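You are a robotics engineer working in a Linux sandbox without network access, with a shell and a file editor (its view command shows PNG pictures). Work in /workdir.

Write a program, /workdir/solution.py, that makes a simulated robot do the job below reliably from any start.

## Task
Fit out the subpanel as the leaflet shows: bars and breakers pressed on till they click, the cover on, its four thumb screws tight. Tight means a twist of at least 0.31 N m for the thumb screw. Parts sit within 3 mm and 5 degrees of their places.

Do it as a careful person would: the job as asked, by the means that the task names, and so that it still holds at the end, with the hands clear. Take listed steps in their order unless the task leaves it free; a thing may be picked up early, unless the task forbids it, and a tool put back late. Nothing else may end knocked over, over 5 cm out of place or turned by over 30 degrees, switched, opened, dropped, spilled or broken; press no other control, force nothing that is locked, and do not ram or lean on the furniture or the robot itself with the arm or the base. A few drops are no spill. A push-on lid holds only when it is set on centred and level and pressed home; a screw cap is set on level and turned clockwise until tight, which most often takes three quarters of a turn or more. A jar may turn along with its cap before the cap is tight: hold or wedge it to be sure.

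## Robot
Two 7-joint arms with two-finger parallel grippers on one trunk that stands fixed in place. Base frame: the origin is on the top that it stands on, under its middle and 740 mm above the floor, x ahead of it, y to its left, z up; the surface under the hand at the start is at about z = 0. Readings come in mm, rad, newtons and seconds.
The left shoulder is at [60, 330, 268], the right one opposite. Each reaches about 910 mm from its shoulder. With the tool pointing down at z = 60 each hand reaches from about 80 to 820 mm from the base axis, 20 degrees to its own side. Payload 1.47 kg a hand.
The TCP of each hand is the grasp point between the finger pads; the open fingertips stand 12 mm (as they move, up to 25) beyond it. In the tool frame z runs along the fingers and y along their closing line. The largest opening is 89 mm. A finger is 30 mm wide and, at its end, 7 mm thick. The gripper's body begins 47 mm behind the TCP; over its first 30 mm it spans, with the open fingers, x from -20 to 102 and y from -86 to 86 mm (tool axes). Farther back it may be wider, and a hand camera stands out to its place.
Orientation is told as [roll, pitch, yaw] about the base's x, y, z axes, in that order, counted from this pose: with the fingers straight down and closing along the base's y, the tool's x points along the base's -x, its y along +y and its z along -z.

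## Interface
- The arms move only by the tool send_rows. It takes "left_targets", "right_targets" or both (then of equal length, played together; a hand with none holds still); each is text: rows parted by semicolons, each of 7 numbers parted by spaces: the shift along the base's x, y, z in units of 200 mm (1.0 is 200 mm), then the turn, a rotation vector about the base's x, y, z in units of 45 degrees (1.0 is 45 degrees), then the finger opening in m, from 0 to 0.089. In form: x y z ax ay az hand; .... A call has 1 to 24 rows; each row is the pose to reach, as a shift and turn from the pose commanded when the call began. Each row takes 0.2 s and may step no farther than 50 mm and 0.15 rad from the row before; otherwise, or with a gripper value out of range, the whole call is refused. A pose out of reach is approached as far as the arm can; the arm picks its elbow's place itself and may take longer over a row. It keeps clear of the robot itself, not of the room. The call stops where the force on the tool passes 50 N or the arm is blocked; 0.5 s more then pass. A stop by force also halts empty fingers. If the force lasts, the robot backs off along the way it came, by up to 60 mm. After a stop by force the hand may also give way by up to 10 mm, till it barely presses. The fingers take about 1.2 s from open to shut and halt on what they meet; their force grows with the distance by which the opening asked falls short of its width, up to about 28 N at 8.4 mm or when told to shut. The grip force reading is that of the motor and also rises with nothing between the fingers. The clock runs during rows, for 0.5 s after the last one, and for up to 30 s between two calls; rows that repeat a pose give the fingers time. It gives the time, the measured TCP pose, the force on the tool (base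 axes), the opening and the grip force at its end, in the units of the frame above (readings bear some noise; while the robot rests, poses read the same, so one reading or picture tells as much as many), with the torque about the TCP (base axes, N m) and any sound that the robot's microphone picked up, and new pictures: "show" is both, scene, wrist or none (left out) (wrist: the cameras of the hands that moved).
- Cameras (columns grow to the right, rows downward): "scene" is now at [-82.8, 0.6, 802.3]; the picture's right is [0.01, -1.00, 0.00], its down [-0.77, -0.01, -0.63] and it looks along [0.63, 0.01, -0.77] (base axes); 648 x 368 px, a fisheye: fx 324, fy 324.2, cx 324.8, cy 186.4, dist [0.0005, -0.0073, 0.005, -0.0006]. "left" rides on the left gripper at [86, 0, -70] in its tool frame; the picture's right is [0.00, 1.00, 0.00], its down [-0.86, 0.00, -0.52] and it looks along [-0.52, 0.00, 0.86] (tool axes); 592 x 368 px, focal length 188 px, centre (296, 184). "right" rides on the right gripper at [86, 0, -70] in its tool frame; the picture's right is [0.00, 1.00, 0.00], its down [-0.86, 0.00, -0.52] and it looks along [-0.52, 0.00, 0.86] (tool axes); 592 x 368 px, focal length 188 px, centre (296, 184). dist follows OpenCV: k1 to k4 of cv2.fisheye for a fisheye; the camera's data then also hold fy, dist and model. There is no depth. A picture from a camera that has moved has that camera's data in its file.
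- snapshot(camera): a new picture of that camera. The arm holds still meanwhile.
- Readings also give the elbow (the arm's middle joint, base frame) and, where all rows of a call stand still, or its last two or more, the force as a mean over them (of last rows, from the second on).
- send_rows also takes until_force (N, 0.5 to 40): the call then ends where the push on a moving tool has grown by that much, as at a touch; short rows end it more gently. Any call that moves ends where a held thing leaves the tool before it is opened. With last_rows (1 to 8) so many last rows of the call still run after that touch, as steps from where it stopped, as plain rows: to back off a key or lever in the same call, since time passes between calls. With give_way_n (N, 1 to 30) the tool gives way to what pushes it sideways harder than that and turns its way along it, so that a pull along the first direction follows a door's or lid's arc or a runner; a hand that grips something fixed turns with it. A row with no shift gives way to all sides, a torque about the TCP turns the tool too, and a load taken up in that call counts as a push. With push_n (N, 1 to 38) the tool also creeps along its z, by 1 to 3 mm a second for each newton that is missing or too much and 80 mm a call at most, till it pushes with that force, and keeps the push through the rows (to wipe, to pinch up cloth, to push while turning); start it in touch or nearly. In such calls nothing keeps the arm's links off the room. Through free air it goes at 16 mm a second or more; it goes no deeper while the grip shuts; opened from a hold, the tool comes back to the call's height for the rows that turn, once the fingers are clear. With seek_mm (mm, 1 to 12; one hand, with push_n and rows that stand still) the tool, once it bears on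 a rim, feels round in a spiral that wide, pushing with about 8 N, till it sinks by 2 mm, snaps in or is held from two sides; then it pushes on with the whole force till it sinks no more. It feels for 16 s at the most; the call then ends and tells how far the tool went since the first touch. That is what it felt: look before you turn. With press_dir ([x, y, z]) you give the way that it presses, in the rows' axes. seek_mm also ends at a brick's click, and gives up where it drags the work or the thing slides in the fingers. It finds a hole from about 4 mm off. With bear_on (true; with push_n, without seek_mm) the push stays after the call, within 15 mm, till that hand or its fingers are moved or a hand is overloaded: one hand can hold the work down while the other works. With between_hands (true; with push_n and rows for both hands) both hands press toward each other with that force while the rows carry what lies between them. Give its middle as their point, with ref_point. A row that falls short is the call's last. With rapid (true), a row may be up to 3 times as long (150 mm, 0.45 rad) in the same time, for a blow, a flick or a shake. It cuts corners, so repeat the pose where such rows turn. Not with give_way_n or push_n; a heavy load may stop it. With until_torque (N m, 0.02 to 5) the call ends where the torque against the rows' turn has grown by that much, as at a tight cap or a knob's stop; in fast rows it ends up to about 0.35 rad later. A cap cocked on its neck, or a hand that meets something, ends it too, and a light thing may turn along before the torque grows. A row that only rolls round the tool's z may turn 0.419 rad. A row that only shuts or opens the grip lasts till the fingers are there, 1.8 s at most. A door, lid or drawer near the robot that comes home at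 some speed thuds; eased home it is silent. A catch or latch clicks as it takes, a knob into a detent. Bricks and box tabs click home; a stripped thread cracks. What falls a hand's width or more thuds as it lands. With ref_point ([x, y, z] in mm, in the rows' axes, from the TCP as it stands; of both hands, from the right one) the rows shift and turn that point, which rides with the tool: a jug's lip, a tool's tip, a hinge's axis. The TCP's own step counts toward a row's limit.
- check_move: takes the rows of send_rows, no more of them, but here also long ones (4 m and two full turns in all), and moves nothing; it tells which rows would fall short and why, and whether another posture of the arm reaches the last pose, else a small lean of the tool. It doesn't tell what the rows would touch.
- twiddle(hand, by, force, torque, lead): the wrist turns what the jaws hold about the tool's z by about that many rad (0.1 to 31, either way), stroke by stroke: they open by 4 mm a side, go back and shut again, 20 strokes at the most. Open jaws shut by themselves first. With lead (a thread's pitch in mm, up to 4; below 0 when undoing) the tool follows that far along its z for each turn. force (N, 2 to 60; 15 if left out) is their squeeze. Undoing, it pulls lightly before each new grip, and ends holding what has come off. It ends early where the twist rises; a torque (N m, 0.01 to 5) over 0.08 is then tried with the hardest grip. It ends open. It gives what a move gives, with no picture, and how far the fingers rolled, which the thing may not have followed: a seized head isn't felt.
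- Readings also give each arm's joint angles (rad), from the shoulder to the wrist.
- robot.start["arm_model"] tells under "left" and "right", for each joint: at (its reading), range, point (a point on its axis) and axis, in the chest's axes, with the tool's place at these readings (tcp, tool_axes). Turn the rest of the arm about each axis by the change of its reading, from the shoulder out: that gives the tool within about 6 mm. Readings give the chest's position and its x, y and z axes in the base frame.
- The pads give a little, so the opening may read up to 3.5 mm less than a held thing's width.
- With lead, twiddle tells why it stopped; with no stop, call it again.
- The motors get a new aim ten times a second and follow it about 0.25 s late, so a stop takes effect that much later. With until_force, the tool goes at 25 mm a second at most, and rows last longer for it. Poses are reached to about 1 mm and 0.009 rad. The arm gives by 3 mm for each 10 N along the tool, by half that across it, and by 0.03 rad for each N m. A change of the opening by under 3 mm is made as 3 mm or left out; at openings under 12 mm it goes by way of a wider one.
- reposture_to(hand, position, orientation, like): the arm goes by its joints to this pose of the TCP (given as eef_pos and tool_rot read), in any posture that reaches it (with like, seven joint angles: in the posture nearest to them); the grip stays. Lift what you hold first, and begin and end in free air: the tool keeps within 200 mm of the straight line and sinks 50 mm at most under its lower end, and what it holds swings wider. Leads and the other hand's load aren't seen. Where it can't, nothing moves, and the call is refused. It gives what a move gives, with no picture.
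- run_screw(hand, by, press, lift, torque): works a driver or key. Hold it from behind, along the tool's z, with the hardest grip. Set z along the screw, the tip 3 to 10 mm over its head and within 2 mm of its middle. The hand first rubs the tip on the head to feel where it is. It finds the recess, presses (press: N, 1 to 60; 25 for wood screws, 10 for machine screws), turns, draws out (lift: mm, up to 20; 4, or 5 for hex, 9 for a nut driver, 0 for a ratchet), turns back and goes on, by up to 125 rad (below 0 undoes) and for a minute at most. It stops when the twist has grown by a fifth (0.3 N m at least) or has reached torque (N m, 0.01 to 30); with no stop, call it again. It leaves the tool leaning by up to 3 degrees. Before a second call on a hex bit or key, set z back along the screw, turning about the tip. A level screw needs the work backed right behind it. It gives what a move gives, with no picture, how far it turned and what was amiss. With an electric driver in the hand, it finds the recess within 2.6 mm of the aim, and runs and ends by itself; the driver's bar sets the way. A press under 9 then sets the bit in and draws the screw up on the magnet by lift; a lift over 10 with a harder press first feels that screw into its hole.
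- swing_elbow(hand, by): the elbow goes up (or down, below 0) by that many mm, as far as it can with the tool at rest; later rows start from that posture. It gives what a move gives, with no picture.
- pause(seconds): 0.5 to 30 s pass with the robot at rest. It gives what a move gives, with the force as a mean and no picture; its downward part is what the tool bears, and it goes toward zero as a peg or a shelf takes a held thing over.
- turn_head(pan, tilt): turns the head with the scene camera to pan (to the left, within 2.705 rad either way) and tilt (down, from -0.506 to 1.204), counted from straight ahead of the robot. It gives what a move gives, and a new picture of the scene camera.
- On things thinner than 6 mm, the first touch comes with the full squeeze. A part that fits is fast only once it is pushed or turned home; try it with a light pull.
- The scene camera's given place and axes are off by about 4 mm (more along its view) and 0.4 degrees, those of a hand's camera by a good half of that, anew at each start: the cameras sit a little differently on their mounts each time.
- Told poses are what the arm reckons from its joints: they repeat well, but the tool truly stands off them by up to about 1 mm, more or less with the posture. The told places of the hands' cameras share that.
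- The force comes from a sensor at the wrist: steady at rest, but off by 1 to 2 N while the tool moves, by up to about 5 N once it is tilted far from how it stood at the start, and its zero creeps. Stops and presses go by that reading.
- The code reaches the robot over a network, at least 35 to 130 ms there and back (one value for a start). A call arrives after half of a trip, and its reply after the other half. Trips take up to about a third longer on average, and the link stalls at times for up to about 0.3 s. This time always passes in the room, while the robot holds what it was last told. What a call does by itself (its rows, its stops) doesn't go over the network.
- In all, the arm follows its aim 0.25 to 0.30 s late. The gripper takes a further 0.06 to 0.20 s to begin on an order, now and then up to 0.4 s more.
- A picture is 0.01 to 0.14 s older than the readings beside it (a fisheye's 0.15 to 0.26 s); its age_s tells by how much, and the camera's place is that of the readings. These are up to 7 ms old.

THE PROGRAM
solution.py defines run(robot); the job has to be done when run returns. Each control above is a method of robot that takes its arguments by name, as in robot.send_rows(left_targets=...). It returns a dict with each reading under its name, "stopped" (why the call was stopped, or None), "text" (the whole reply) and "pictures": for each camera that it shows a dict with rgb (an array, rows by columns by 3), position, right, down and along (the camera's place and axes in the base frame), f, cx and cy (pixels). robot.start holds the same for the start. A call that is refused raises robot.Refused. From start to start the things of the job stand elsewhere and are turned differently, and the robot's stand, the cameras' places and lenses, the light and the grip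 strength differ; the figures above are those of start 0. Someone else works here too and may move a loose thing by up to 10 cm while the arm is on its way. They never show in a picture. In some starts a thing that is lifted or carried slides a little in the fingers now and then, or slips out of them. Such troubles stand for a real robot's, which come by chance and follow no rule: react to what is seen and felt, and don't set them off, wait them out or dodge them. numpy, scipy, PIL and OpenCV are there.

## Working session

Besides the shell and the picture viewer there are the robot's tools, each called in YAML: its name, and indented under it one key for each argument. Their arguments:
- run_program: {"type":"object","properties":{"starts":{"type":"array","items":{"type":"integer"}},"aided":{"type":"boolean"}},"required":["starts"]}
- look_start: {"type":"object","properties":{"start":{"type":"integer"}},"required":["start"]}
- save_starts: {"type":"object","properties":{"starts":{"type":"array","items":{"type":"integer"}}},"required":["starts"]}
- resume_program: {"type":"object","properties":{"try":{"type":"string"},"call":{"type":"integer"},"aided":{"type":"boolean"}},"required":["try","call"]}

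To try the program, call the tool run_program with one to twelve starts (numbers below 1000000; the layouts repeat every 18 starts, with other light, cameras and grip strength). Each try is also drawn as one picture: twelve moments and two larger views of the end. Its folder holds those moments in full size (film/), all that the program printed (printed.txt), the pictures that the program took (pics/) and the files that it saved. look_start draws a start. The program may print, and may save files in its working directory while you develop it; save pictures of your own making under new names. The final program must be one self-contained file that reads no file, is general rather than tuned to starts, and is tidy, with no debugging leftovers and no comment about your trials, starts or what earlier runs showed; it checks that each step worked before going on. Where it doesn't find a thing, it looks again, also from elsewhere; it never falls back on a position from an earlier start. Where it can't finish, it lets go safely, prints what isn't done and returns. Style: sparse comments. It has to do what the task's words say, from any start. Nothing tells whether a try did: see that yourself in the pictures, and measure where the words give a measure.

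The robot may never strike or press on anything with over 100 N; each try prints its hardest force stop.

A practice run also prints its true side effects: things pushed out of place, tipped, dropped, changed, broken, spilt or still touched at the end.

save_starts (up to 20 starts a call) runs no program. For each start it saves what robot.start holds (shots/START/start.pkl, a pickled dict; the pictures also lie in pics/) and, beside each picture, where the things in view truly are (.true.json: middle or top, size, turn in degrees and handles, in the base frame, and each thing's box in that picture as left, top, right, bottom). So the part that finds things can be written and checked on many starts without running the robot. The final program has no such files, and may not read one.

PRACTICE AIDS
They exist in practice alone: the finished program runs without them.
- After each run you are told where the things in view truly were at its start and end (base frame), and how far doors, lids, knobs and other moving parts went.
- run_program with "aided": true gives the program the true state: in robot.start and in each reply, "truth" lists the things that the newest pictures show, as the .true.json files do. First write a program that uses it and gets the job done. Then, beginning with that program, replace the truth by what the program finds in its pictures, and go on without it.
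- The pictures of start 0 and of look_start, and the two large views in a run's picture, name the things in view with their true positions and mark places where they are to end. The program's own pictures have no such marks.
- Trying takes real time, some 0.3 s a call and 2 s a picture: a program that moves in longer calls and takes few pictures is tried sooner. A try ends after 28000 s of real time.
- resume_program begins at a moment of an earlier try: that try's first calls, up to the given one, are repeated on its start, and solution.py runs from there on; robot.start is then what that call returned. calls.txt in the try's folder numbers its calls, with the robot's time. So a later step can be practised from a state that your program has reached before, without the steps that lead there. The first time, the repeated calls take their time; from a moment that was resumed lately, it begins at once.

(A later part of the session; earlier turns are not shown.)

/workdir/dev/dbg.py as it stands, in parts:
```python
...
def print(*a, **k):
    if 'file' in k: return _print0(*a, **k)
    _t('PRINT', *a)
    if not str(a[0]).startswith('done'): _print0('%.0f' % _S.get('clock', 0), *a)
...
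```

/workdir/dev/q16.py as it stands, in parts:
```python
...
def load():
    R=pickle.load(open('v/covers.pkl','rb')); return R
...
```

View /workdir/runs/045_start1012/film.png

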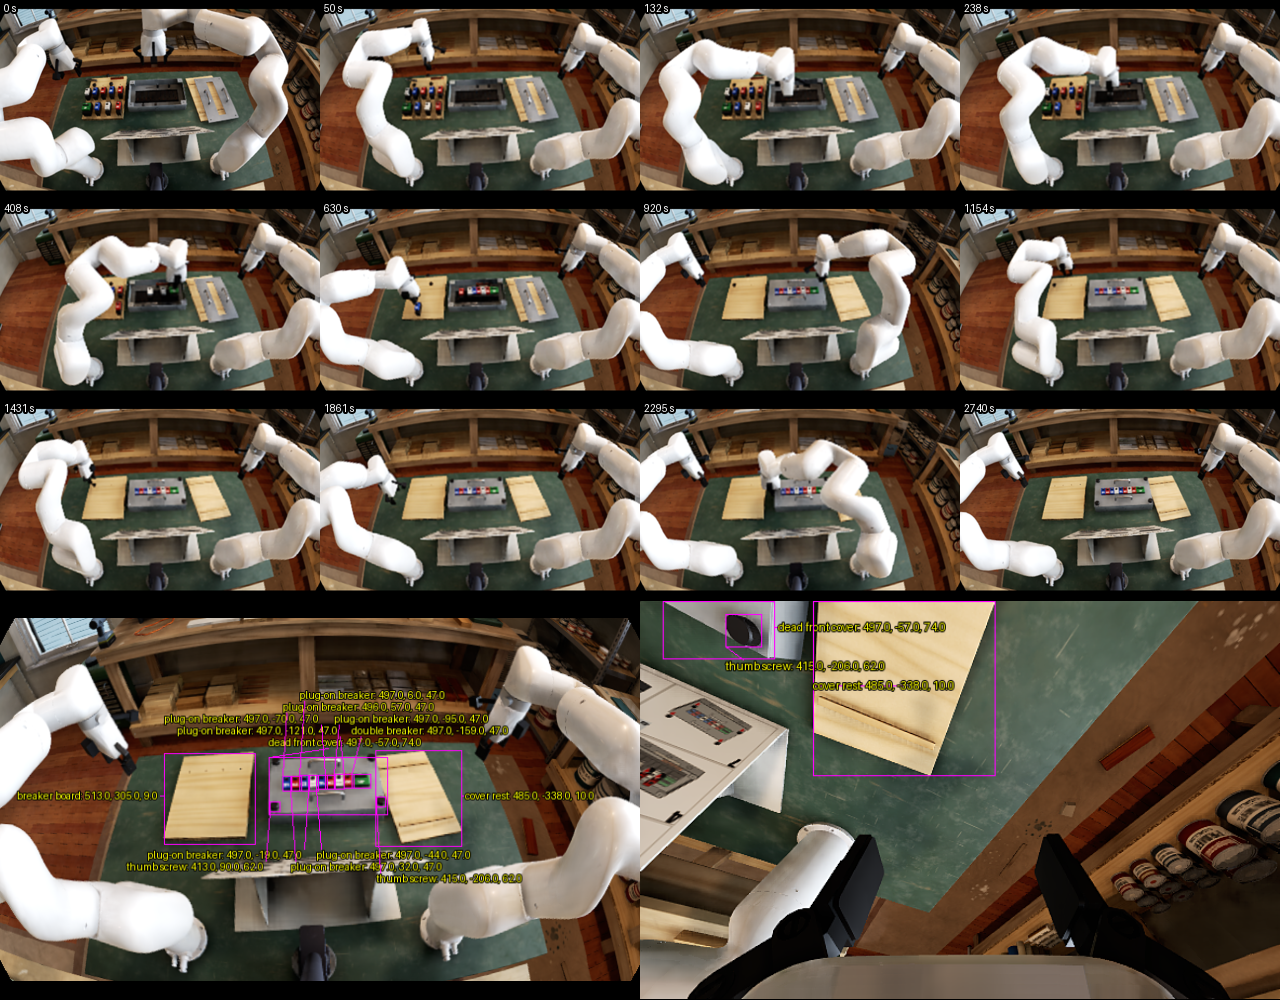

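```bash
cd /workdir; ls runs/045_start1012 runs/045_start1012/film; ls runs/045_start1012/pics | wc -l; grep -n snapshot runs/045_start1012/calls.txt | awk '{print $2}' | awk 'NR>1{ } {printf "%d ", $1}' | cut -c1-1200; echo; grep twiddle runs/045_start1012/calls.txt | awk '{t=$2; if (t-p>40) printf "\n%d:%s", $1, t; p=t}'; cat dev/q13.py
```

```text
runs/045_start1012:
calls.txt
film
film.png
pics
printed.txt
solution.py

runs/045_start1012/film:
00_0s.png
01_50s.png
02_132s.png
03_238s.png
04_408s.png
05_630s.png
06_920s.png
07_1154s.png
08_1431s.png
09_1861s.png
10_2295s.png
11_2740s.png
534
11 16 17 20 21 23 29 32 34 35 38 41 43 45 47 50 82 85 94 111 135 138 146 162 188 190 196 213 246 249 254 259 278 295 325 328 330 333 366 367 370 374 390 423 439 469 485 517 520 527 544 576 578 587 604 632 635 644 659 689 706 738 740 743 749 761 768 770 771 772 772 787 790 797 800 804 810 818 834 865 884 904 1118 1125 1127 1133 1135 1147 1164 1197 1402 1409 1412 1417 1423 1430 1448 1479 1673 1676 1679 1681 1684 1692 1693 1696 1703 1706 1712 1715 1722 1728 1733 1736 1741 1743 1751 1753 1756 1762 1765 1769 1775 1781 1784 1789 1791 1797 1803 1809 1812 1818 1822 1824 1834 1841 1845 1848 1852 1853 1856 1861 1866 1871 1874 1880 1882 1886 1888 1891 1895 1901 1910 1913 1920 1926 1936 1938 1942 1948 1953 1958 1960 1965 1968 1979 1984 1988 1991 1996 1997 2000 2006 2012 2017 2022 2028 2031 2038 2040 2042 2048 2051 2056 2059 2065 2068 2072 2078 2082 2085 2092 2094 2099 2102 2110 2113 2117 2118 2120 2125 2131 2139 2142 2145 2150 2156 2165 2171 2176 2179 2182 2184 2186 2192 2197 2206 2212 2218 2220 2223 2225 2228 2231 2237 2240 2242 2248 2250 2254 2264 2266 2271 2273 2278 2301 2308 2309 2311 2315 2320 2324 2329 2335 2350 2369 2380 2383 2387 2393 2402 2421 2431 2434 2442 2461 2471 2474 2478 2484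 2


465:917.0
541:1209.9
614:1491.9
1059:2547.0import cv2,numpy as np,json,glob,sys
run=sys.argv[1]; ims=[]
for n in map(int,sys.argv[2:]):
    im=cv2.imread(f'runs/{run}/pics/{n:03d}_right.png'); j=json.load(open(f'runs/{run}/pics/{n:03d}_right.json'))
    im=cv2.resize(im,None,fx=.7,fy=.7,interpolation=cv2.INTER_AREA)
    cv2.putText(im,f"{n} {j['position']}",(5,16),0,.5,(0,255,255),2); ims.append(im)
while len(ims)%3: ims.append(ims[0]*0)
cv2.imwrite('v/m.png',np.vstack([np.hstack(ims[i:i+3]) for i in range(0,len(ims),3)]))
```

```bash
cd /workdir && ls runs/045_start1012/pics | grep png | sed -n '94,108p' | tr '\n' ' '; cat > dev/q21.py <<'EOF'
import cv2,numpy as np,json,glob,sys
run=sys.argv[1]; p=np.array(eval(sys.argv[2]),float); ims=[]
for n in map(int,sys.argv[3:]):
    f=glob.glob(f'runs/{run}/pics/{n:03d}_*.png')[0]
    im=cv2.imread(f); j=json.load(open(f[:-3]+'json'))
    d=p-np.array(j['position']); z=d@np.array(j['along'])
    u=int(296+188*(d@np.array(j['right']))/z); v=int(184+188*(d@np.array(j['down']))/z)
    big=cv2.copyMakeBorder(im,400,400,400,400,cv2.BORDER_CONSTANT)
    u,v=np.clip(u,-300,890),np.clip(v,-300,660)
    c=cv2.resize(big[v+400-50:v+400+50,u+400-50:u+400+50],None,fx=3,fy=3,interpolation=cv2.INTER_CUBIC)
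    cv2.putText(c,f"{n} {np.round(j['position']).astype(int)}",(5,16),0,.5,(0,255,255),1); ims.append(c)
while len(ims)%4: ims.append(ims[0]*0)
cv2.imwrite('v/m.png',np.vstack([np.hstack(ims[i:i+4]) for i in range(0,len(ims),4)]))
EOF
python3 dev/q21.py 045_start1012 "(598,159,12)" 13 14 15 16 98 99 100 101 102 103 104 105; cat src/g_find.py | sed -n 1,260p
```

```text
419_right.png 421_right.png 424_right.png 428_right.png 434_right.png 437_right.png 439_right.png 441_right.png 443_right.png 444_right.png 453_right.png 455_right.png 459_left.png 461_left.png 463_left.png 

# ---------------------------------------------------------------- finding things

USUAL_LIGHT = 88


def chroma(rgb):
    rgb = rgb + 8
    return np.log(rgb[..., 0] / rgb[..., 1]), np.log(rgb[..., 2] / rgb[..., 1]), rgb.mean(-1)


def tone(rgb, name):
    """How well colours fit a material, from 0 to 1."""
    red, blue, light = chroma(rgb)
    plain = ramp(red, -0.09, -0.02) * ramp(red, 0.35, 0.25) * ramp(blue, -0.24, -0.14) * ramp(blue, 0.25, 0.15)
    return {"plain": lambda: plain,
            "grey": lambda: plain * ramp(light, 80, 120) * ramp(red - blue, 0.27, 0.18),
            "white": lambda: plain * ramp(light, 130, 180) * ramp(red - blue, 0.2, 0.1),
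            "black": lambda: np.maximum(plain * ramp(light, 135, 90), ramp(light, 45, 30)),
            "wood": lambda: ramp(red, -0.04, 0.02) * ramp(red, 0.35, 0.25) * ramp(red - blue, 0.16, 0.26) * ramp(light, 60, 90),
            "mat": lambda: ramp(red, 0.0, -0.06) * ramp(blue, 0.0, -0.08),
            "red": lambda: ramp(red, 0.3, 0.6) * ramp(blue, -0.4, -0.28),
            "green": lambda: ramp(red, -0.22, -0.45) * ramp(blue, 0, -0.15),
            "blue": lambda: ramp(blue, 0.15, 0.35),
            "copper": lambda: ramp(red - blue, 0.2, 0.6)}[name]().astype(np.float32)


def shade(shape, T, views, solid, name):
    """How well one solid of a shape shows that material."""
    hull = apply(T, shape.hulls[solid])
    if len(shape.hulls) == 1:
        # A bar's sides mirror what it lies on, so only its upper face tells.
        hull = hull[np.argsort(hull @ (T[:3, :3] @ np.round(T[2, :3] / abs(T[2, :3]).max() * 0.5001)))[4:]]
    points = np.vstack([hull.mean(0) + k * (hull - hull.mean(0)) for k in (0.25, 0.5, 0.75)])
    values = np.concatenate([tone(view.colours(points), name)[view.shows(points)] for view in views])
    return float(values.mean()) if len(values) else 0.0


class Plan:
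    """A picture laid flat on one level, with the things already known blanked out."""

    def __init__(self, view, level, step, known=(), in_box=False):
        self.step = step
        half = int(1.3 * (view.eye[2] - level) / step)
        grid = np.arange(-half, half + 1) * step
        self.points = np.dstack([*np.meshgrid(grid + view.eye[0], grid + view.eye[1]), np.full((len(grid),) * 2, level)])
        free = view.beside(known, in_box)
        self.shown = view.shows(self.points).astype(np.float32)
        self.open = (view.at(free, view.project(self.points)) > 0) & (self.points[..., 0] > 320) & (self.points[..., 0] < 790)
        self.rgb = view.colours(self.points).astype(np.float32)

    def tones(self, *names):
        return np.dstack([tone(self.rgb, name) * self.shown for name in names])

    def mean(self, image, size):
        return cv2.blur(image, tuple(int(v / self.step / 2) * 2 + 1 for v in size), borderType=cv2.BORDER_CONSTANT)

    def ring(self, image, inner, outer):
        a, b = np.prod(inner), np.prod(outer)
        return (self.mean(image, outer) * b - self.mean(image, inner) * a) / (b - a)

    def peaks(self, layers, measure, yaws, apart, least, most):
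        """The best places and yaws for `measure`, which rates a pattern lying along x at each place."""
        n = len(layers)
        best, turned = np.zeros((n, n), np.float32), np.zeros((n, n))
        for yaw in yaws:
            turn = cv2.getRotationMatrix2D(((n - 1) / 2,) * 2, float(yaw), 1)
            score = measure(*cv2.split(cv2.warpAffine(layers, turn, (n, n))))
            score = cv2.warpAffine(score, turn, (n, n), flags=cv2.INTER_LINEAR | cv2.WARP_INVERSE_MAP)
            turned[score > best] = yaw
            best = np.maximum(best, score)
        best *= self.open
        found = []
        while len(found) < most and best.max() > least:
            row, column = np.unravel_index(best.argmax(), best.shape)
            found.append((float(best[row, column]), self.points[row, column], turned[row, column]))
            cv2.circle(best, (int(column), int(row)), int(apart / self.step), 0, -1)
        return found


def best_fit(shape, guesses, views, span, dofs, reaches=(4, 3, 2, 1.5, 1.5), others=(), keep=3, hold=0.05):
    rough = sorted((align(shape, T, views, span, others) for T in guesses), key=lambda f: -f.evidence)
    fine = [fit(shape, f.pose, views, dofs, reaches, others, hold=hold) for f in rough[:keep]]
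    return max(fine, key=lambda f: f.evidence, default=Fit(np.eye(4), 0.0, 0.0))


def balance(views, box):
    """Sets a camera's gains so that its pictures of the box are of middling brightness and the box's posts are grey."""
    posts = apply(box, [(x + a, y + b, BOX_TOP) for x, y in SCREW_HOLES for a in (-8, 8) for b in (-8, 8)])
    colours = np.vstack([view.at(view.img, view.project(posts[view.shows(posts)])) for view in views])
    grey = np.median(colours[colours.max(1) <= max(245, np.quantile(colours.max(1), 0.2))], 0)
    views[0].gain[:] = grey.mean() / grey * USUAL_LIGHT / np.mean([view.img.mean() for view in views])


def find_box(view):
    """Looks for the dark slot block in its grey tray; the box's x points away from the copper stabs."""
    plan = Plan(view, 15, 3)
    red, blue, light = chroma(plan.rgb)
    layers = np.dstack([ramp(light, 100, 60), ramp(np.hypot(red, blue), 0.35, 0.2)]) * plan.shown[..., None]

    def measure(dark, dull):
        return plan.mean(dark, (70, 250)) - plan.ring(dark, (95, 275), (170, 300)) + plan.mean(dull, (190, 320)) - 1
    marks = plan.peaks(layers.astype(np.float32), measure, range(0, 180, 4), 100, 0.05, 3)
    guesses = [frame(at * [1, 1, 0]) @ spin(Z, yaw + more) for _, at, yaw in marks for more in range(-8, 9, 2)]
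    found = best_fit(BOX, guesses, [view], 36, "xyc")
    if found.match < 0.5:
        return None
    stabs = np.array([(x, (n - 4.5) * SLOT_PITCH + y, 18) for n in range(10) for x in (-29, -25, -21) for y in (-2, 0, 2)])
    return max((found.pose, found.pose @ spin(Z, 180)), key=lambda T: tone(view.colours(apply(T, stabs)), "copper").sum())


def find_cover(views, known, level=20, guesses=()):
    guesses = list(guesses)
    for view in views:
        plan = Plan(view, level, 3, known)

        def measure(grey):
            return (plan.ring(grey, (60, 270), (190, 320)) - 0.5 * plan.mean(grey, (36, 240))
                    - plan.ring(grey, (215, 345), (250, 380)))
        guesses += [frame(at) @ spin(Z, yaw) for _, at, yaw in plan.peaks(plan.tones("grey"), measure, range(0, 180, 3), 40, 0.2, 2)]
    found = best_fit(COVER, guesses, views, 15, "xyzabc", (10, 8, 6, 4, 3, 2, 1.5), known)
    return found.pose if found.match > 0.5 else None


def find_board(views, known):
    """The board, with its x toward the row of screw holes."""
    guesses = []
    for view in views:
        plan = Plan(view, BOARD_TOP, 3)
        layers = plan.tones("wood", "black")
        glare = ramp(plan.rgb[..., 0] / view.gain[0], 240, 250) * ramp(plan.rgb[..., 1] / view.gain[1], 200, 220)
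        layers[..., 0] = np.maximum(layers[..., 0], glare * plan.shown)

        def measure(wood, black):
            return plan.mean(wood + 0.7 * black, 2 * BOARD_HALF) - plan.ring(wood, 2 * BOARD_HALF + 8, 2 * BOARD_HALF + 45)
        for _, at, yaw in plan.peaks(layers, measure, range(-45, 46, 3), 20, 0.3, 3):
            guesses.append(frame(at * [1, 1, 0]) @ spin(Z, yaw))
    found = best_fit(BOARD, guesses, views, 20, "xyc", (8, 6, 4, 3, 2, 1.5), known)
    return found.pose if found.match > 0.28 else None


def seeds(kind, view, known, in_box=False):
    """Places in a picture where a part of this kind may be: (score, point on the line of sight, yaw)."""
    grounds = [BOARD] + [COVER] * in_box + [BOX] * (in_box and kind not in BAR_PLACES)
    known = [(shape, T) for shape, T in known if shape not in grounds]
    if kind == "screw":
        plan = Plan(view, 22, 2, known, in_box)

        def measure(black, plain):
            # In deep shadow everything is black, but the mat keeps its tint.
            return sum(plan.mean(knob, (16, 16)) - 0.8 * plan.ring(knob, (36, 36), (50, 50)) for knob in (black / 2, black * plain / 2))
        return plan.peaks(plan.tones("black", "plain"), measure, [0], 22, 0.2, 8)
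    if kind in BAR_PLACES:
        plan = Plan(view, 22, 2, known, in_box)
        vivid = 2 * plan.rgb - plan.rgb.mean(2, keepdims=True)
        metal = (1 - plan.tones("mat", "wood").max(2)) * ramp(plan.rgb.mean(2), 35, 60)

        def measure(*layers):
            image, metal, free = np.dstack(layers[:3]), layers[3], cv2.erode(layers[4], np.ones((3, 3)))
            gx, gy = (np.linalg.norm(cv2.Sobel(image, -1, *order), axis=2) for order in ((1, 0), (0, 1)))
            side = cv2.dilate(plan.mean(ramp(gy - 1.5 * gx, 15, 120) * free, (80, 2)), np.ones((3, 1)))
            end = cv2.dilate(plan.mean(ramp(gx - gy, 15, 120) * free, (2, 10)), np.ones((1, 9)))
            sides = np.minimum(np.roll(side, 4, 0), np.roll(side, -4, 0))
            ends = np.roll(end, 22, 1) + np.roll(end, -22, 1)
            return sides * (0.3 + 0.35 * ends) * (0.2 + 0.8 * plan.mean(metal * free, (84, 10)))
        layers = np.dstack([vivid, metal, plan.open]).astype(np.float32)
        return plan.peaks(layers, measure, range(0, 180, 4), 25, 0.08, 4)
    plan = Plan(view, 68, 2, known, in_box)
    wide = 2 * SHAPES[kind].hulls[2][:, 1].max()

    def measure(colour, black):
        return (plan.mean(colour, (44, wide)) - plan.ring(colour, (56, wide + 12), (76, wide + 32))
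                + 0.3 * plan.ring(black, (46, wide), (72, wide)) * (plan.mean(colour, (44, wide)) > 0.2))

    def bulk(colour, black):
        return 0.3 * plan.mean((black + colour) * plan.open, (40, 40)) * ramp(plan.mean(black * plan.open, (40, 40)), 0.1, 0.3)
    layers = plan.tones(kind, "black")
    return plan.peaks(layers, measure, range(0, 180, 15), 30, 0.25, 5) + plan.peaks(layers, bulk, [0], 50, 0.18, 0 if in_box else 1)


def rests_at(kind, view, point, yaw, levels, usual):
    """Resting poses of a part that would show at this point of a picture: the usual ones, or all of them."""
    shape, ray, level = SHAPES[kind], point - view.eye, np.eye(4)
    around = [spin(Z, yaw + a) for a in range(0, 360, 15)]
    if kind in BAR_PLACES:
        along = spin(Z, yaw)[:3, 0]
        poses = [shift(z=z) @ axes((0, 0, 0), along, Z) for z in levels]
        for rise in (-0.6, -0.4, -0.2, 0.2, 0.4, 0.6):
            y = unit(along + rise * ray / ray[2])
            poses.append(resting(shape, axes((0, 0, 0), y, Z - y * y[2])))
        if not usual:
            poses = [shift(z=z) @ resting(shape, a @ spin(X, 90)) for a in around[:6] for z in levels]
    elif kind == "screw":
        turns = [level, spin(Y, 180)] + [a @ spin(Y, tilt) for a in around[::3] for tilt in (56, 90)]
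        poses = [shift(z=z) @ resting(shape, turn) for turn in turns for z in levels]
        poses += [shift(z=z - SHANK) for z in levels if z > SHANK]
    else:
        rests = [level] if usual else [spin(X, 90), spin(X, -90), spin(Y, 90), spin(Y, -90)]
        poses = [shift(z=z) @ resting(shape, a @ rest) for a in around for rest in rests for z in levels]
    middle = shape.hulls[2 if kind in COLOURS else 0].mean(0)
    return [frame(view.eye + ray * (apply(T, middle)[2] - view.eye[2]) / ray[2] - apply(T, middle)) @ T for T in poses]


def squared_up(kind, T, levels):
    """The pose stood square on the nearest level, where it nearly is so."""
    shape = SHAPES[kind]
    k = abs(T[2, :3]).argmax()
    up = T[:3, k] * np.sign(T[2, k])
    if angle(up, Z) > (22 if kind in BAR_PLACES else 10) or (kind == "screw" and k != 2):
        return None
    T = about(T, shape.middle(T), frame(turn=unit(np.cross(up, Z)) * angle(up, Z) * DEG))
    sunk = [0, SHANK, BOX_TOP + COVER_THICK - SCREW_REST] if kind == "screw" and T[2, 2] > 0 else [0]
    gaps = np.subtract.outer(levels, sunk).ravel() - apply(T, shape.points)[:, 2].min()
    gap = gaps[abs(gaps).argmin()]
    return shift(z=gap) @ T if abs(gap) < (7 if kind in BAR_PLACES else 3) else None


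def ribbing(T, views):
    """How strongly a bar's row of screw heads shows where this pose would have it."""
    y, best = np.arange(-31.5, 31.5, 0.75), 0.0
    for view, z in itertools.product(views, (12.2, 13.4)):
        line = np.column_stack([0 * y, y, 0 * y + z])
        seen = view.shows(apply(T, line)) & ~BARE_BAR.hides(apply(inv(T), view.eye), line)
        if seen.mean() > 0.7:
            light = np.sqrt(view.colours(apply(T, line[seen])))
            best = max(best, abs(np.exp(2j * np.pi * y[seen] / 9) @ (light - light.mean(0))).mean() / seen.sum())
    return best


def unrest(T, relief):
    """A penalty for a bar's pose in which half of it rests on nothing, is sunk into something or balances on an edge."""
    skin = BARE_BAR.skin[0]
    points = apply(T, skin)
    gaps = points[:, 2] - relief.height[relief.cells(points)]
    floating = gaps.min() if abs(T[2, 1]) > 0.9 else max(gaps[skin[:, 1] < 3].min(), gaps[skin[:, 1] > -3].min())
    balancing = ramp(abs(T[2, 0] * T[2, 2]), 0.08, 0.25) * ramp(abs(T[2, 1]), 0.12, 0.06)
    return 0.3 * (ramp(floating, 2.5, 10) + ramp((gaps < -2).mean(), 0.03, 0.3) + balancing)


def settle_bar(poses, views, others, levels, guess):
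    """The best of these poses after fitting. A bar's top is where its screw heads show; if they do not, it faces down."""
    shape, relief = SHAPES["silver"], Relief(others)

    def refit(model, T, dofs="xyzabc"):
        found = fit(model, T, views, dofs, (3, 2, 1.5, 1.5) if model is BARE_BAR else (2, 2, 1.5, 1.5), others)
        return found._replace(match=found.match - unrest(found.pose, relief))

    def better_square(model, found):
        square = squared_up("silver", found.pose, levels)
        square = found if square is None else refit(model, square, "xyc")
        return square._replace(match=max(square.match, found.match)) if square.match > found.match - 0.25 else found

    def best(starts):
        return max((better_square(BARE_BAR, refit(BARE_BAR, T)) for T in starts), key=lambda f: f.match)

    def turned(T, turn):
        return T @ about(np.eye(4), shape.centre, turn)

    aligned = sorted((align(BARE_BAR, T, views, 16, others) for T in poses), key=lambda f: -f.evidence)Traceback (most recent call last):
  File "/workdir/dev/q21.py", line 4, in <module>
    f=glob.glob(f'runs/{run}/pics/{n:03d}_*.png')[0]
      ~~~~~~~~~~~~~~~~~~~~~~~~~~~~~~~~~~~~~~~~~~~^^^
IndexError: list index out of range
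```

View /workdir/v/m.png

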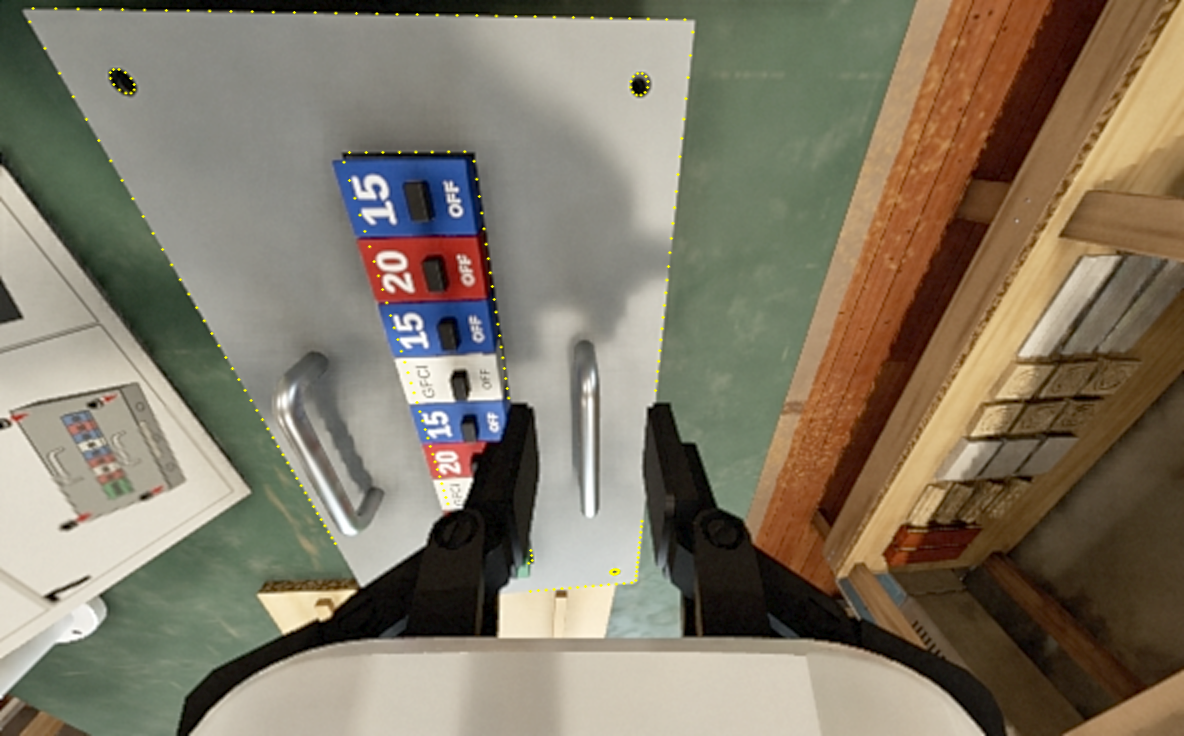

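```bash
cd /workdir && awk '$4=="snapshot" && (($2>36 && $2<52) || ($2>1670 && $2<1716) || ($2>2295 && $2<2340)){printf "%s:%d ", $1,$2}' runs/045_start1012/calls.txt; echo; N=$(awk '$4=="snapshot" && (($2>42 && $2<52) || ($2>1670 && $2<1700) || ($2>2310 && $2<2330)){printf "%s ", $1}' runs/045_start1012/calls.txt); echo $N; python3 dev/q21.py 045_start1012 "(598,159,12)" $N
```

```text
27:38 29:41 31:43 33:45 35:47 37:50 649:1673 651:1676 653:1679 655:1681 657:1684 659:1692 661:1693 663:1696 665:1703 667:1706 669:1712 671:1715 942:2301 945:2308 947:2309 949:2311 951:2315 953:2320 955:2324 957:2329 959:2335 
31 33 35 37 649 651 653 655 657 659 661 663 949 951 953 955 957Traceback (most recent call last):
  File "/workdir/dev/q21.py", line 4, in <module>
    f=glob.glob(f'runs/{run}/pics/{n:03d}_*.png')[0]
      ~~~~~~~~~~~~~~~~~~~~~~~~~~~~~~~~~~~~~~~~~~~^^^
IndexError: list index out of range
```

View /workdir/v/m.png

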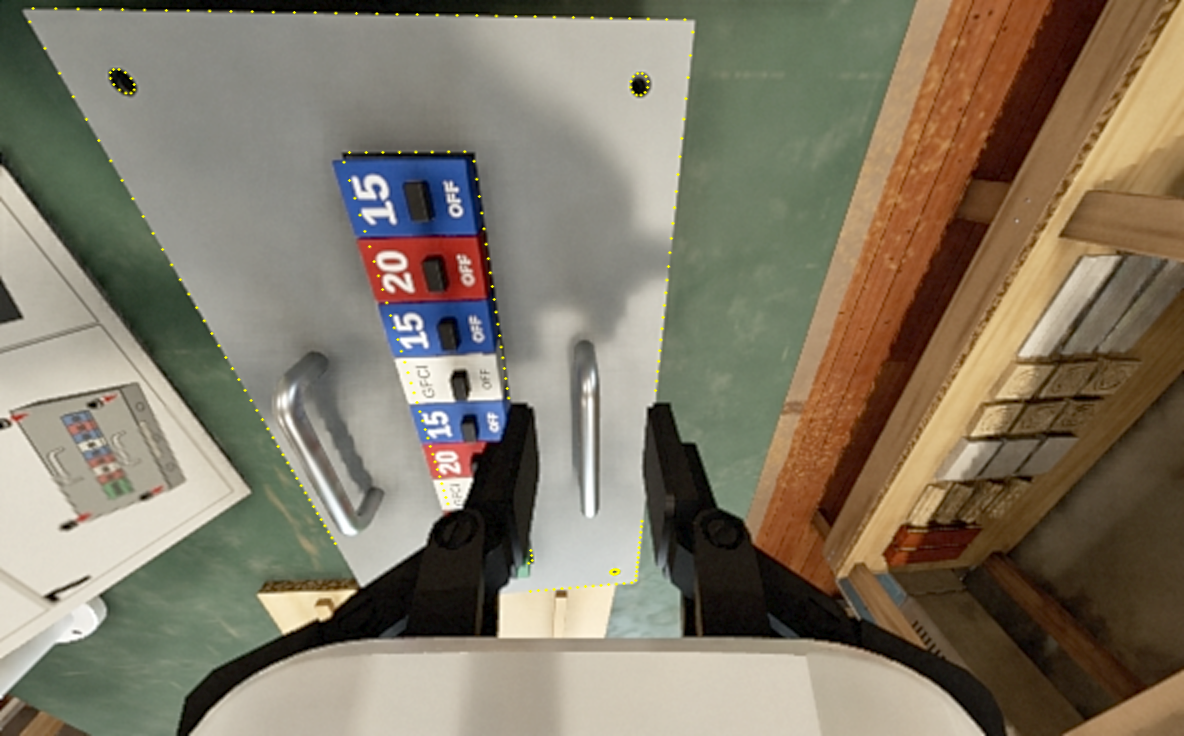

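```bash
cd /workdir && ls runs/045_start1012/pics | grep png | sort -n | sed -n '12,22p;105,118p' | tr '\n' ' '; N=$(awk '$4=="snapshot" && (($2>42 && $2<52) || ($2>1670 && $2<1700) || ($2>2310 && $2<2330)){printf "%s ", $1+1}' runs/045_start1012/calls.txt); echo; echo $N; python3 dev/q21.py 045_start1012 "(598,159,12)" $N && echo ok
```

```text
028_left.png 030_left.png 033_left.png 035_left.png 038_left.png 040_left.png 042_left.png 045_left.png 048_left.png 050_left.png 055_left.png 715_left.png 717_left.png 719_left.png 721_left.png 723_left.png 725_left.png 727_left.png 729_left.png 731_left.png 733_left.png 735_left.png 737_left.png 739_left.png 741_left.png 
32 34 36 38 650 652 654 656 658 660 662 664 950 952 954 956 958Traceback (most recent call last):
  File "/workdir/dev/q21.py", line 4, in <module>
    f=glob.glob(f'runs/{run}/pics/{n:03d}_*.png')[0]
      ~~~~~~~~~~~~~~~~~~~~~~~~~~~~~~~~~~~~~~~~~~~^^^
IndexError: list index out of range
```

```bash
cd /workdir && python3 - <<'EOF'
import glob,os
pics=sorted((int(os.path.basename(f).split('_')[0]) for f in glob.glob('runs/045_start1012/pics/*.png')))
snaps=[l.split() for l in open('runs/045_start1012/calls.txt') if 'snapshot' in l]
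print(len(pics),len(snaps),pics[:5])
pics=[p for p in pics if p>0][-len(snaps):]
sel=[p for p,s in zip(pics,snaps) if 42<float(s[1])<52 or 1670<float(s[1])<1690 or 2310<float(s[1])<2322]
print(sel); os.system(f'python3 dev/q21.py 045_start1012 "(598,159,12)" '+' '.join(map(str,sel))+' && echo ok')
EOF
```

```text
ok
267 264 [0, 0, 0, 6, 10]
[38, 40, 42, 45, 708, 711, 713, 715, 717, 1016, 1018, 1020]
```

View /workdir/v/m.png

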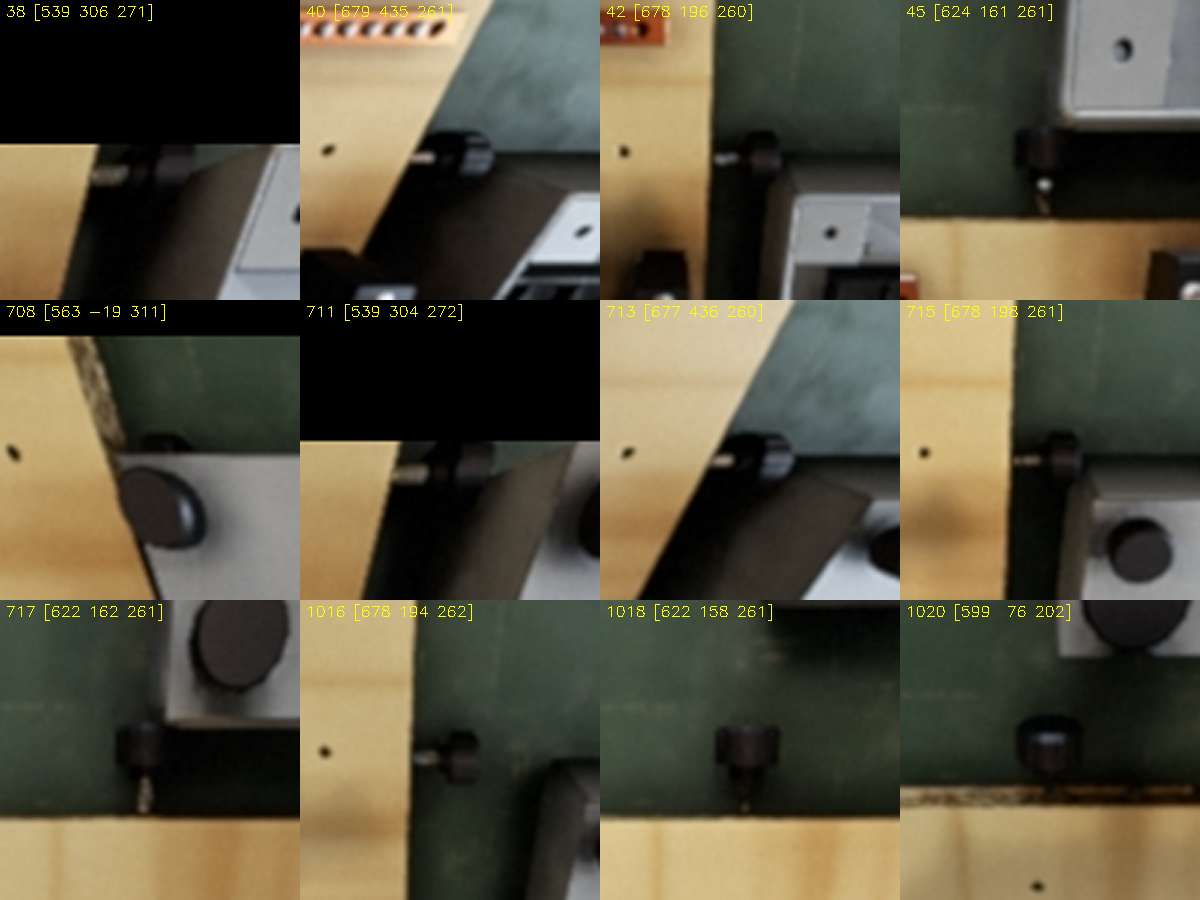

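```bash
cd /workdir && sed -n 285,400p src/g_find.py
```

```text
    found = best_fit(shape, poses, views, 9 if screw else 16, "xyzc", others=others, keep=5, hold=(0.05, 0.05, 6 if screw else 1, 0.05))
    if found.match < 0.3:
        return found
    tilted = fit(shape, found.pose, views, "xyzabc", (3, 2, 1.5, 1.5), others)
    found = tilted if tilted.match > found.match + (0.06 if screw else 0.02) else found
    square = squared_up(kind, found.pose, levels)
    if square is None:
        return found
    square = fit(shape, square, views, "xyc", (2, 2, 1.5, 1.5), others)
    return square if square.match > found.match - 0.1 else found


def plausible(kind, found, views, others):
    shape = SHAPES[kind]
    points = apply(found.pose, shape.points)
    core = apply(found.pose, shape.hulls[0].mean(0) + 0.6 * (shape.hulls[0] - shape.hulls[0].mean(0)))
    if not -5 < points[:, 2].min() < 90 or any(other.holds(apply(inv(T), core), -1).mean() > 0.2 for other, T in others):
        return False
    if kind in BAR_PLACES:
        copper, wood, mat = (shade(shape, found.pose, views, 0, name) for name in ("copper", "wood", "mat"))
        return wood + mat < 0.65 and (copper > 0.35) == (kind == "copper")
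    if kind == "screw":
        return shade(shape, found.pose, views, 0, "black") > 0.5
    face_down = found.pose[2, 2] < -0.3 and found.match > 0.48
    return (face_down or shade(shape, found.pose, views, 2, kind) > 0.12) and shade(shape, found.pose, views, 1, "black") > 0.25


def nearby(known, point):
    return [(shape, T) for shape, T in known if norm((T[:3, 3] - point)[:2]) < 100 + abs(shape.points).max()]


def find_parts(kind, count, views, known, levels_at, around, guess=None, in_box=False):
    """Up to `count` fits of loose parts of this kind around a point; `guess` is a pose to try first."""
    shape, found = SHAPES[kind], []
    marks = [(*seed, view) for view in views for seed in seeds(kind, view, known, in_box) if norm(seed[1] - around) < 350]
    marks = sorted(marks, key=lambda mark: -mark[0])[:6 + 4 * count]
    if guess is not None:
        marks.insert(0, (np.inf, apply(guess, shape.hulls[2 if kind in COLOURS else 0].mean(0)), heading(guess[:3, 1]), views[0]))
    for usual, (score, point, yaw, view) in itertools.product((True, False)[:1 + (kind != "screw")], marks):
        sure = [f.pose for f in found if f.match > 0.58]
        if len(sure) >= count:
            break
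        if any(shape.hides(apply(inv(T), view.eye), apply(inv(T), [2 * point - view.eye]), 4)[0] for T in sure):
            continue
        near = sorted((v for v in views if v.shows(point)), key=lambda v: norm(v.eye - point))[:3 if count > 1 else 4]
        others, levels = nearby(known, point), levels_at(point)
        poses = rests_at(kind, view, point, yaw, levels, usual) + [guess] * (score == np.inf)
        best = settle(kind, poses, near, others, levels, guess) if near else Fit(np.eye(4), 0.0, 0.0)
        expected = guess is not None and norm(shape.middle(best.pose) - shape.middle(guess)) < 6
        if kind == "screw":
            best = best._replace(match=min(best.match, 1.15 * best.match * best.count / (best.count + 30)))
        if best.match > (0.38 if expected or kind == "screw" else 0.5) and plausible(kind, best, near, others):
            rivals = [f for f in found if norm(shape.middle(f.pose) - shape.middle(best.pose)) < 22]
            if all(f.match < best.match for f in rivals):
                found = [f for f in found if all(f is not rival for rival in rivals)] + [best]
    return sorted(found, key=lambda f: -f.match)[:count]


class Signs:
    """What in a picture speaks for or against a breaker of some colour, given the things already known."""

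    def __init__(self, view, colour, known, relief):
        self.view, self.shape = view, SHAPES[colour]
        slope = view.on_level(np.dstack(np.meshgrid(*map(np.arange, view.size[::-1]))), 0) - view.eye
        self.ground = np.zeros(view.size, np.float32)
        for z in np.arange(2, 96, 2):
            self.ground[relief.height[relief.cells(view.eye + slope * (1 - z / view.eye[2]))] >= z] = z
        self.ground[view.free == 0] = np.inf
        weight = np.where(view.beside([thing for thing in known if thing[0] is not BOARD], True), 1, 0.1)
        tones = [2 * tone(view.img * view.gain, name) - 1 for name in ("black", colour)]
        self.tones = np.array([np.minimum(tones[0], weight / 2), 3 * np.minimum(tones[1], weight)])
        self.bank = np.array([cv2.dilate(layer.astype(np.int16), np.ones((3, 3))) for layer in view.bank[16:24]]) / 127

    def lookup(self, points):
        pixels = self.view.project(points)
        u, v = ((pixels[..., k] + 0.5).astype(int).clip(0, self.view.size[1 - k] - 1) for k in (0, 1))
        return pixels, u, v, points[..., 2] > self.ground[v, u] - 2

    def rate(self, poses, edges):
        """How well the colours fit each pose and, with that weight, the edges."""
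        eye = unit(np.einsum("ni,nij->nj", self.view.eye - poses[:, :3, 3], poses[:, :3, :3]) - self.shape.centre)
        points, normals, coloured = self.shape.skin
        _, u, v, shown = self.lookup(apply_all(poses, points))
        score = 4 * (self.tones[coloured, v, u] * shown * (eye @ normals.T).clip(0)).mean(1)
        if edges:
            rows = self.shape.rows[::2]
            one, other = eye @ rows[:, 6:9].T, eye @ rows[:, 9:12].T
            pixels, u, v, shown = self.lookup(apply_all(poses, rows[:, :3]))
            along = self.view.project(apply_all(poses, rows[:, :3] + rows[:, 3:6])) - pixels
            layer = np.round(np.arctan2(-along[..., 0], along[..., 1]) * 8 / np.pi).astype(int) % 8
            shown &= (one * other < 0) | ((one > 0) & (other > 0) & (rows[:, 15] > 0))
            score += 2.5 * edges * ((self.bank[layer, v, u] - 0.15) * shown).mean(1)
        return score


def find_tumbled(colour, views, known, point):
    """A breaker in any attitude near a point: random poses are laid on the known things, and the best ones refined."""
    shape, relief, chance = SHAPES[colour], Relief(known), np.random.default_rng(0)
    signs = [Signs(view, colour, known, relief) for view in views]

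    def placed(turns, middles):
        poses = np.tile(np.eye(4), (len(middles), 1, 1))
        poses[:, :3, :3], poses[:, :3, 3] = turns, middles - turns @ shape.centre
        return poses

    def sunk(poses):
        points = apply_all(poses, shape.skin[0][::3])
        return relief.height[relief.cells(points)] - points[..., 2]

    def rate(poses, edges):
        depth = sunk(poses)
        return np.mean([s.rate(poses, edges) for s in signs], 0) - 2 * (depth > 2).mean(1) + 0.01 * (depth.max(1) + 4).clip(None, 0)

    def best(poses, scores, count):
        """The best poses, but only a few that are alike."""
        order = np.argsort(-scores)[:4 * count]
```

```bash
cd /workdir && cat > dev/q22.py <<'EOF'
import cv2,numpy as np,json,glob,sys,os
tiles=[]
for run in sorted(glob.glob(f'runs/{sys.argv[1]}_start*')):
    best=None
    for f in sorted(glob.glob(run+'/pics/*_right.json'),key=lambda f:int(os.path.basename(f).split('_')[0])):
        j=json.load(open(f)); n=int(os.path.basename(f).split('_')[0])
        if n>250 and abs(j['position'][2]-260)<6 and abs(j['right'][0])>.9: best=f; break
    a=cv2.imread(best[:-4]+'png')[:250,130:460]
    end=sorted(glob.glob(run+'/film/*.png'))[-1]; b=cv2.imread(end); h,w=b.shape[:2]
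    b=cv2.resize(b[int(h*.3):int(h*.62),int(w*.36):int(w*.68)],(330,186),interpolation=cv2.INTER_CUBIC)
    cv2.putText(a,run[-4:],(5,16),0,.55,(0,255,255),2); tiles.append(np.vstack([a,b]))
while len(tiles)%4: tiles.append(tiles[0]*0)
cv2.imwrite('v/m.png',np.vstack([np.hstack(tiles[i:i+4]) for i in range(0,len(tiles),4)])); print('ok')
EOF
rm v/m.png; python3 dev/q22.py 045
```

```text
ok
```

View /workdir/v/m.png

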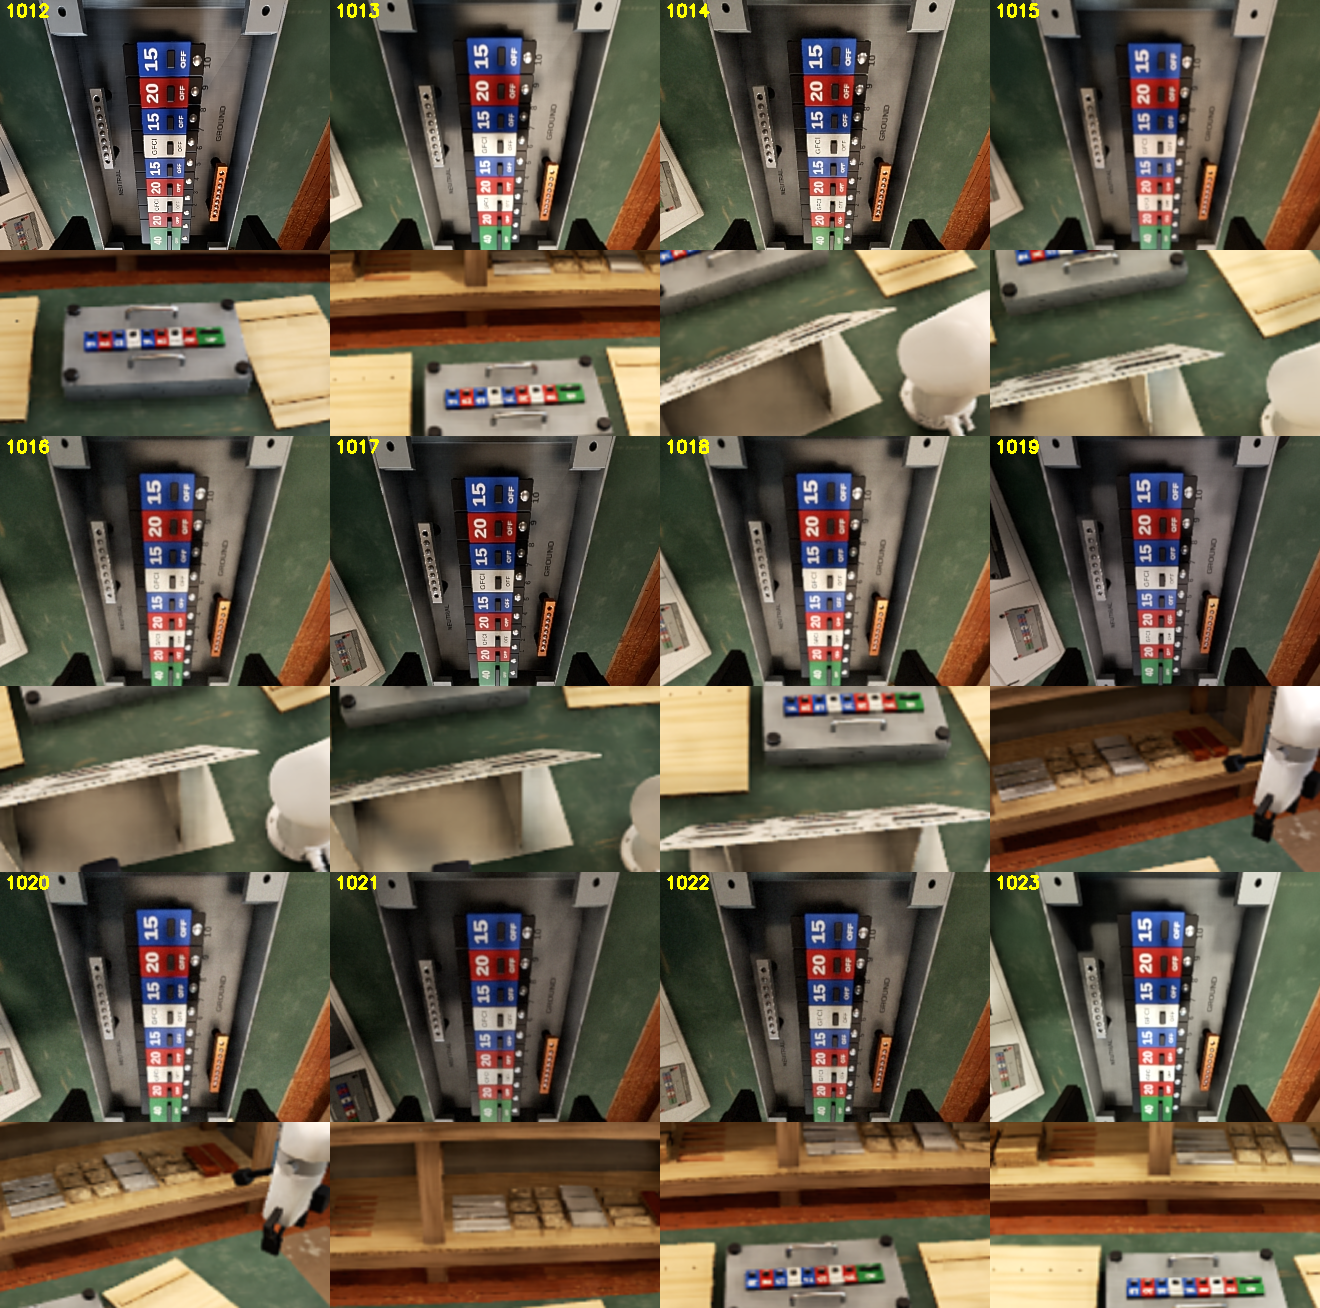

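```bash
cd /workdir && md5sum solution.py
```

```text
bfaeed3fd55abd143824e516916c0e37  solution.py
```

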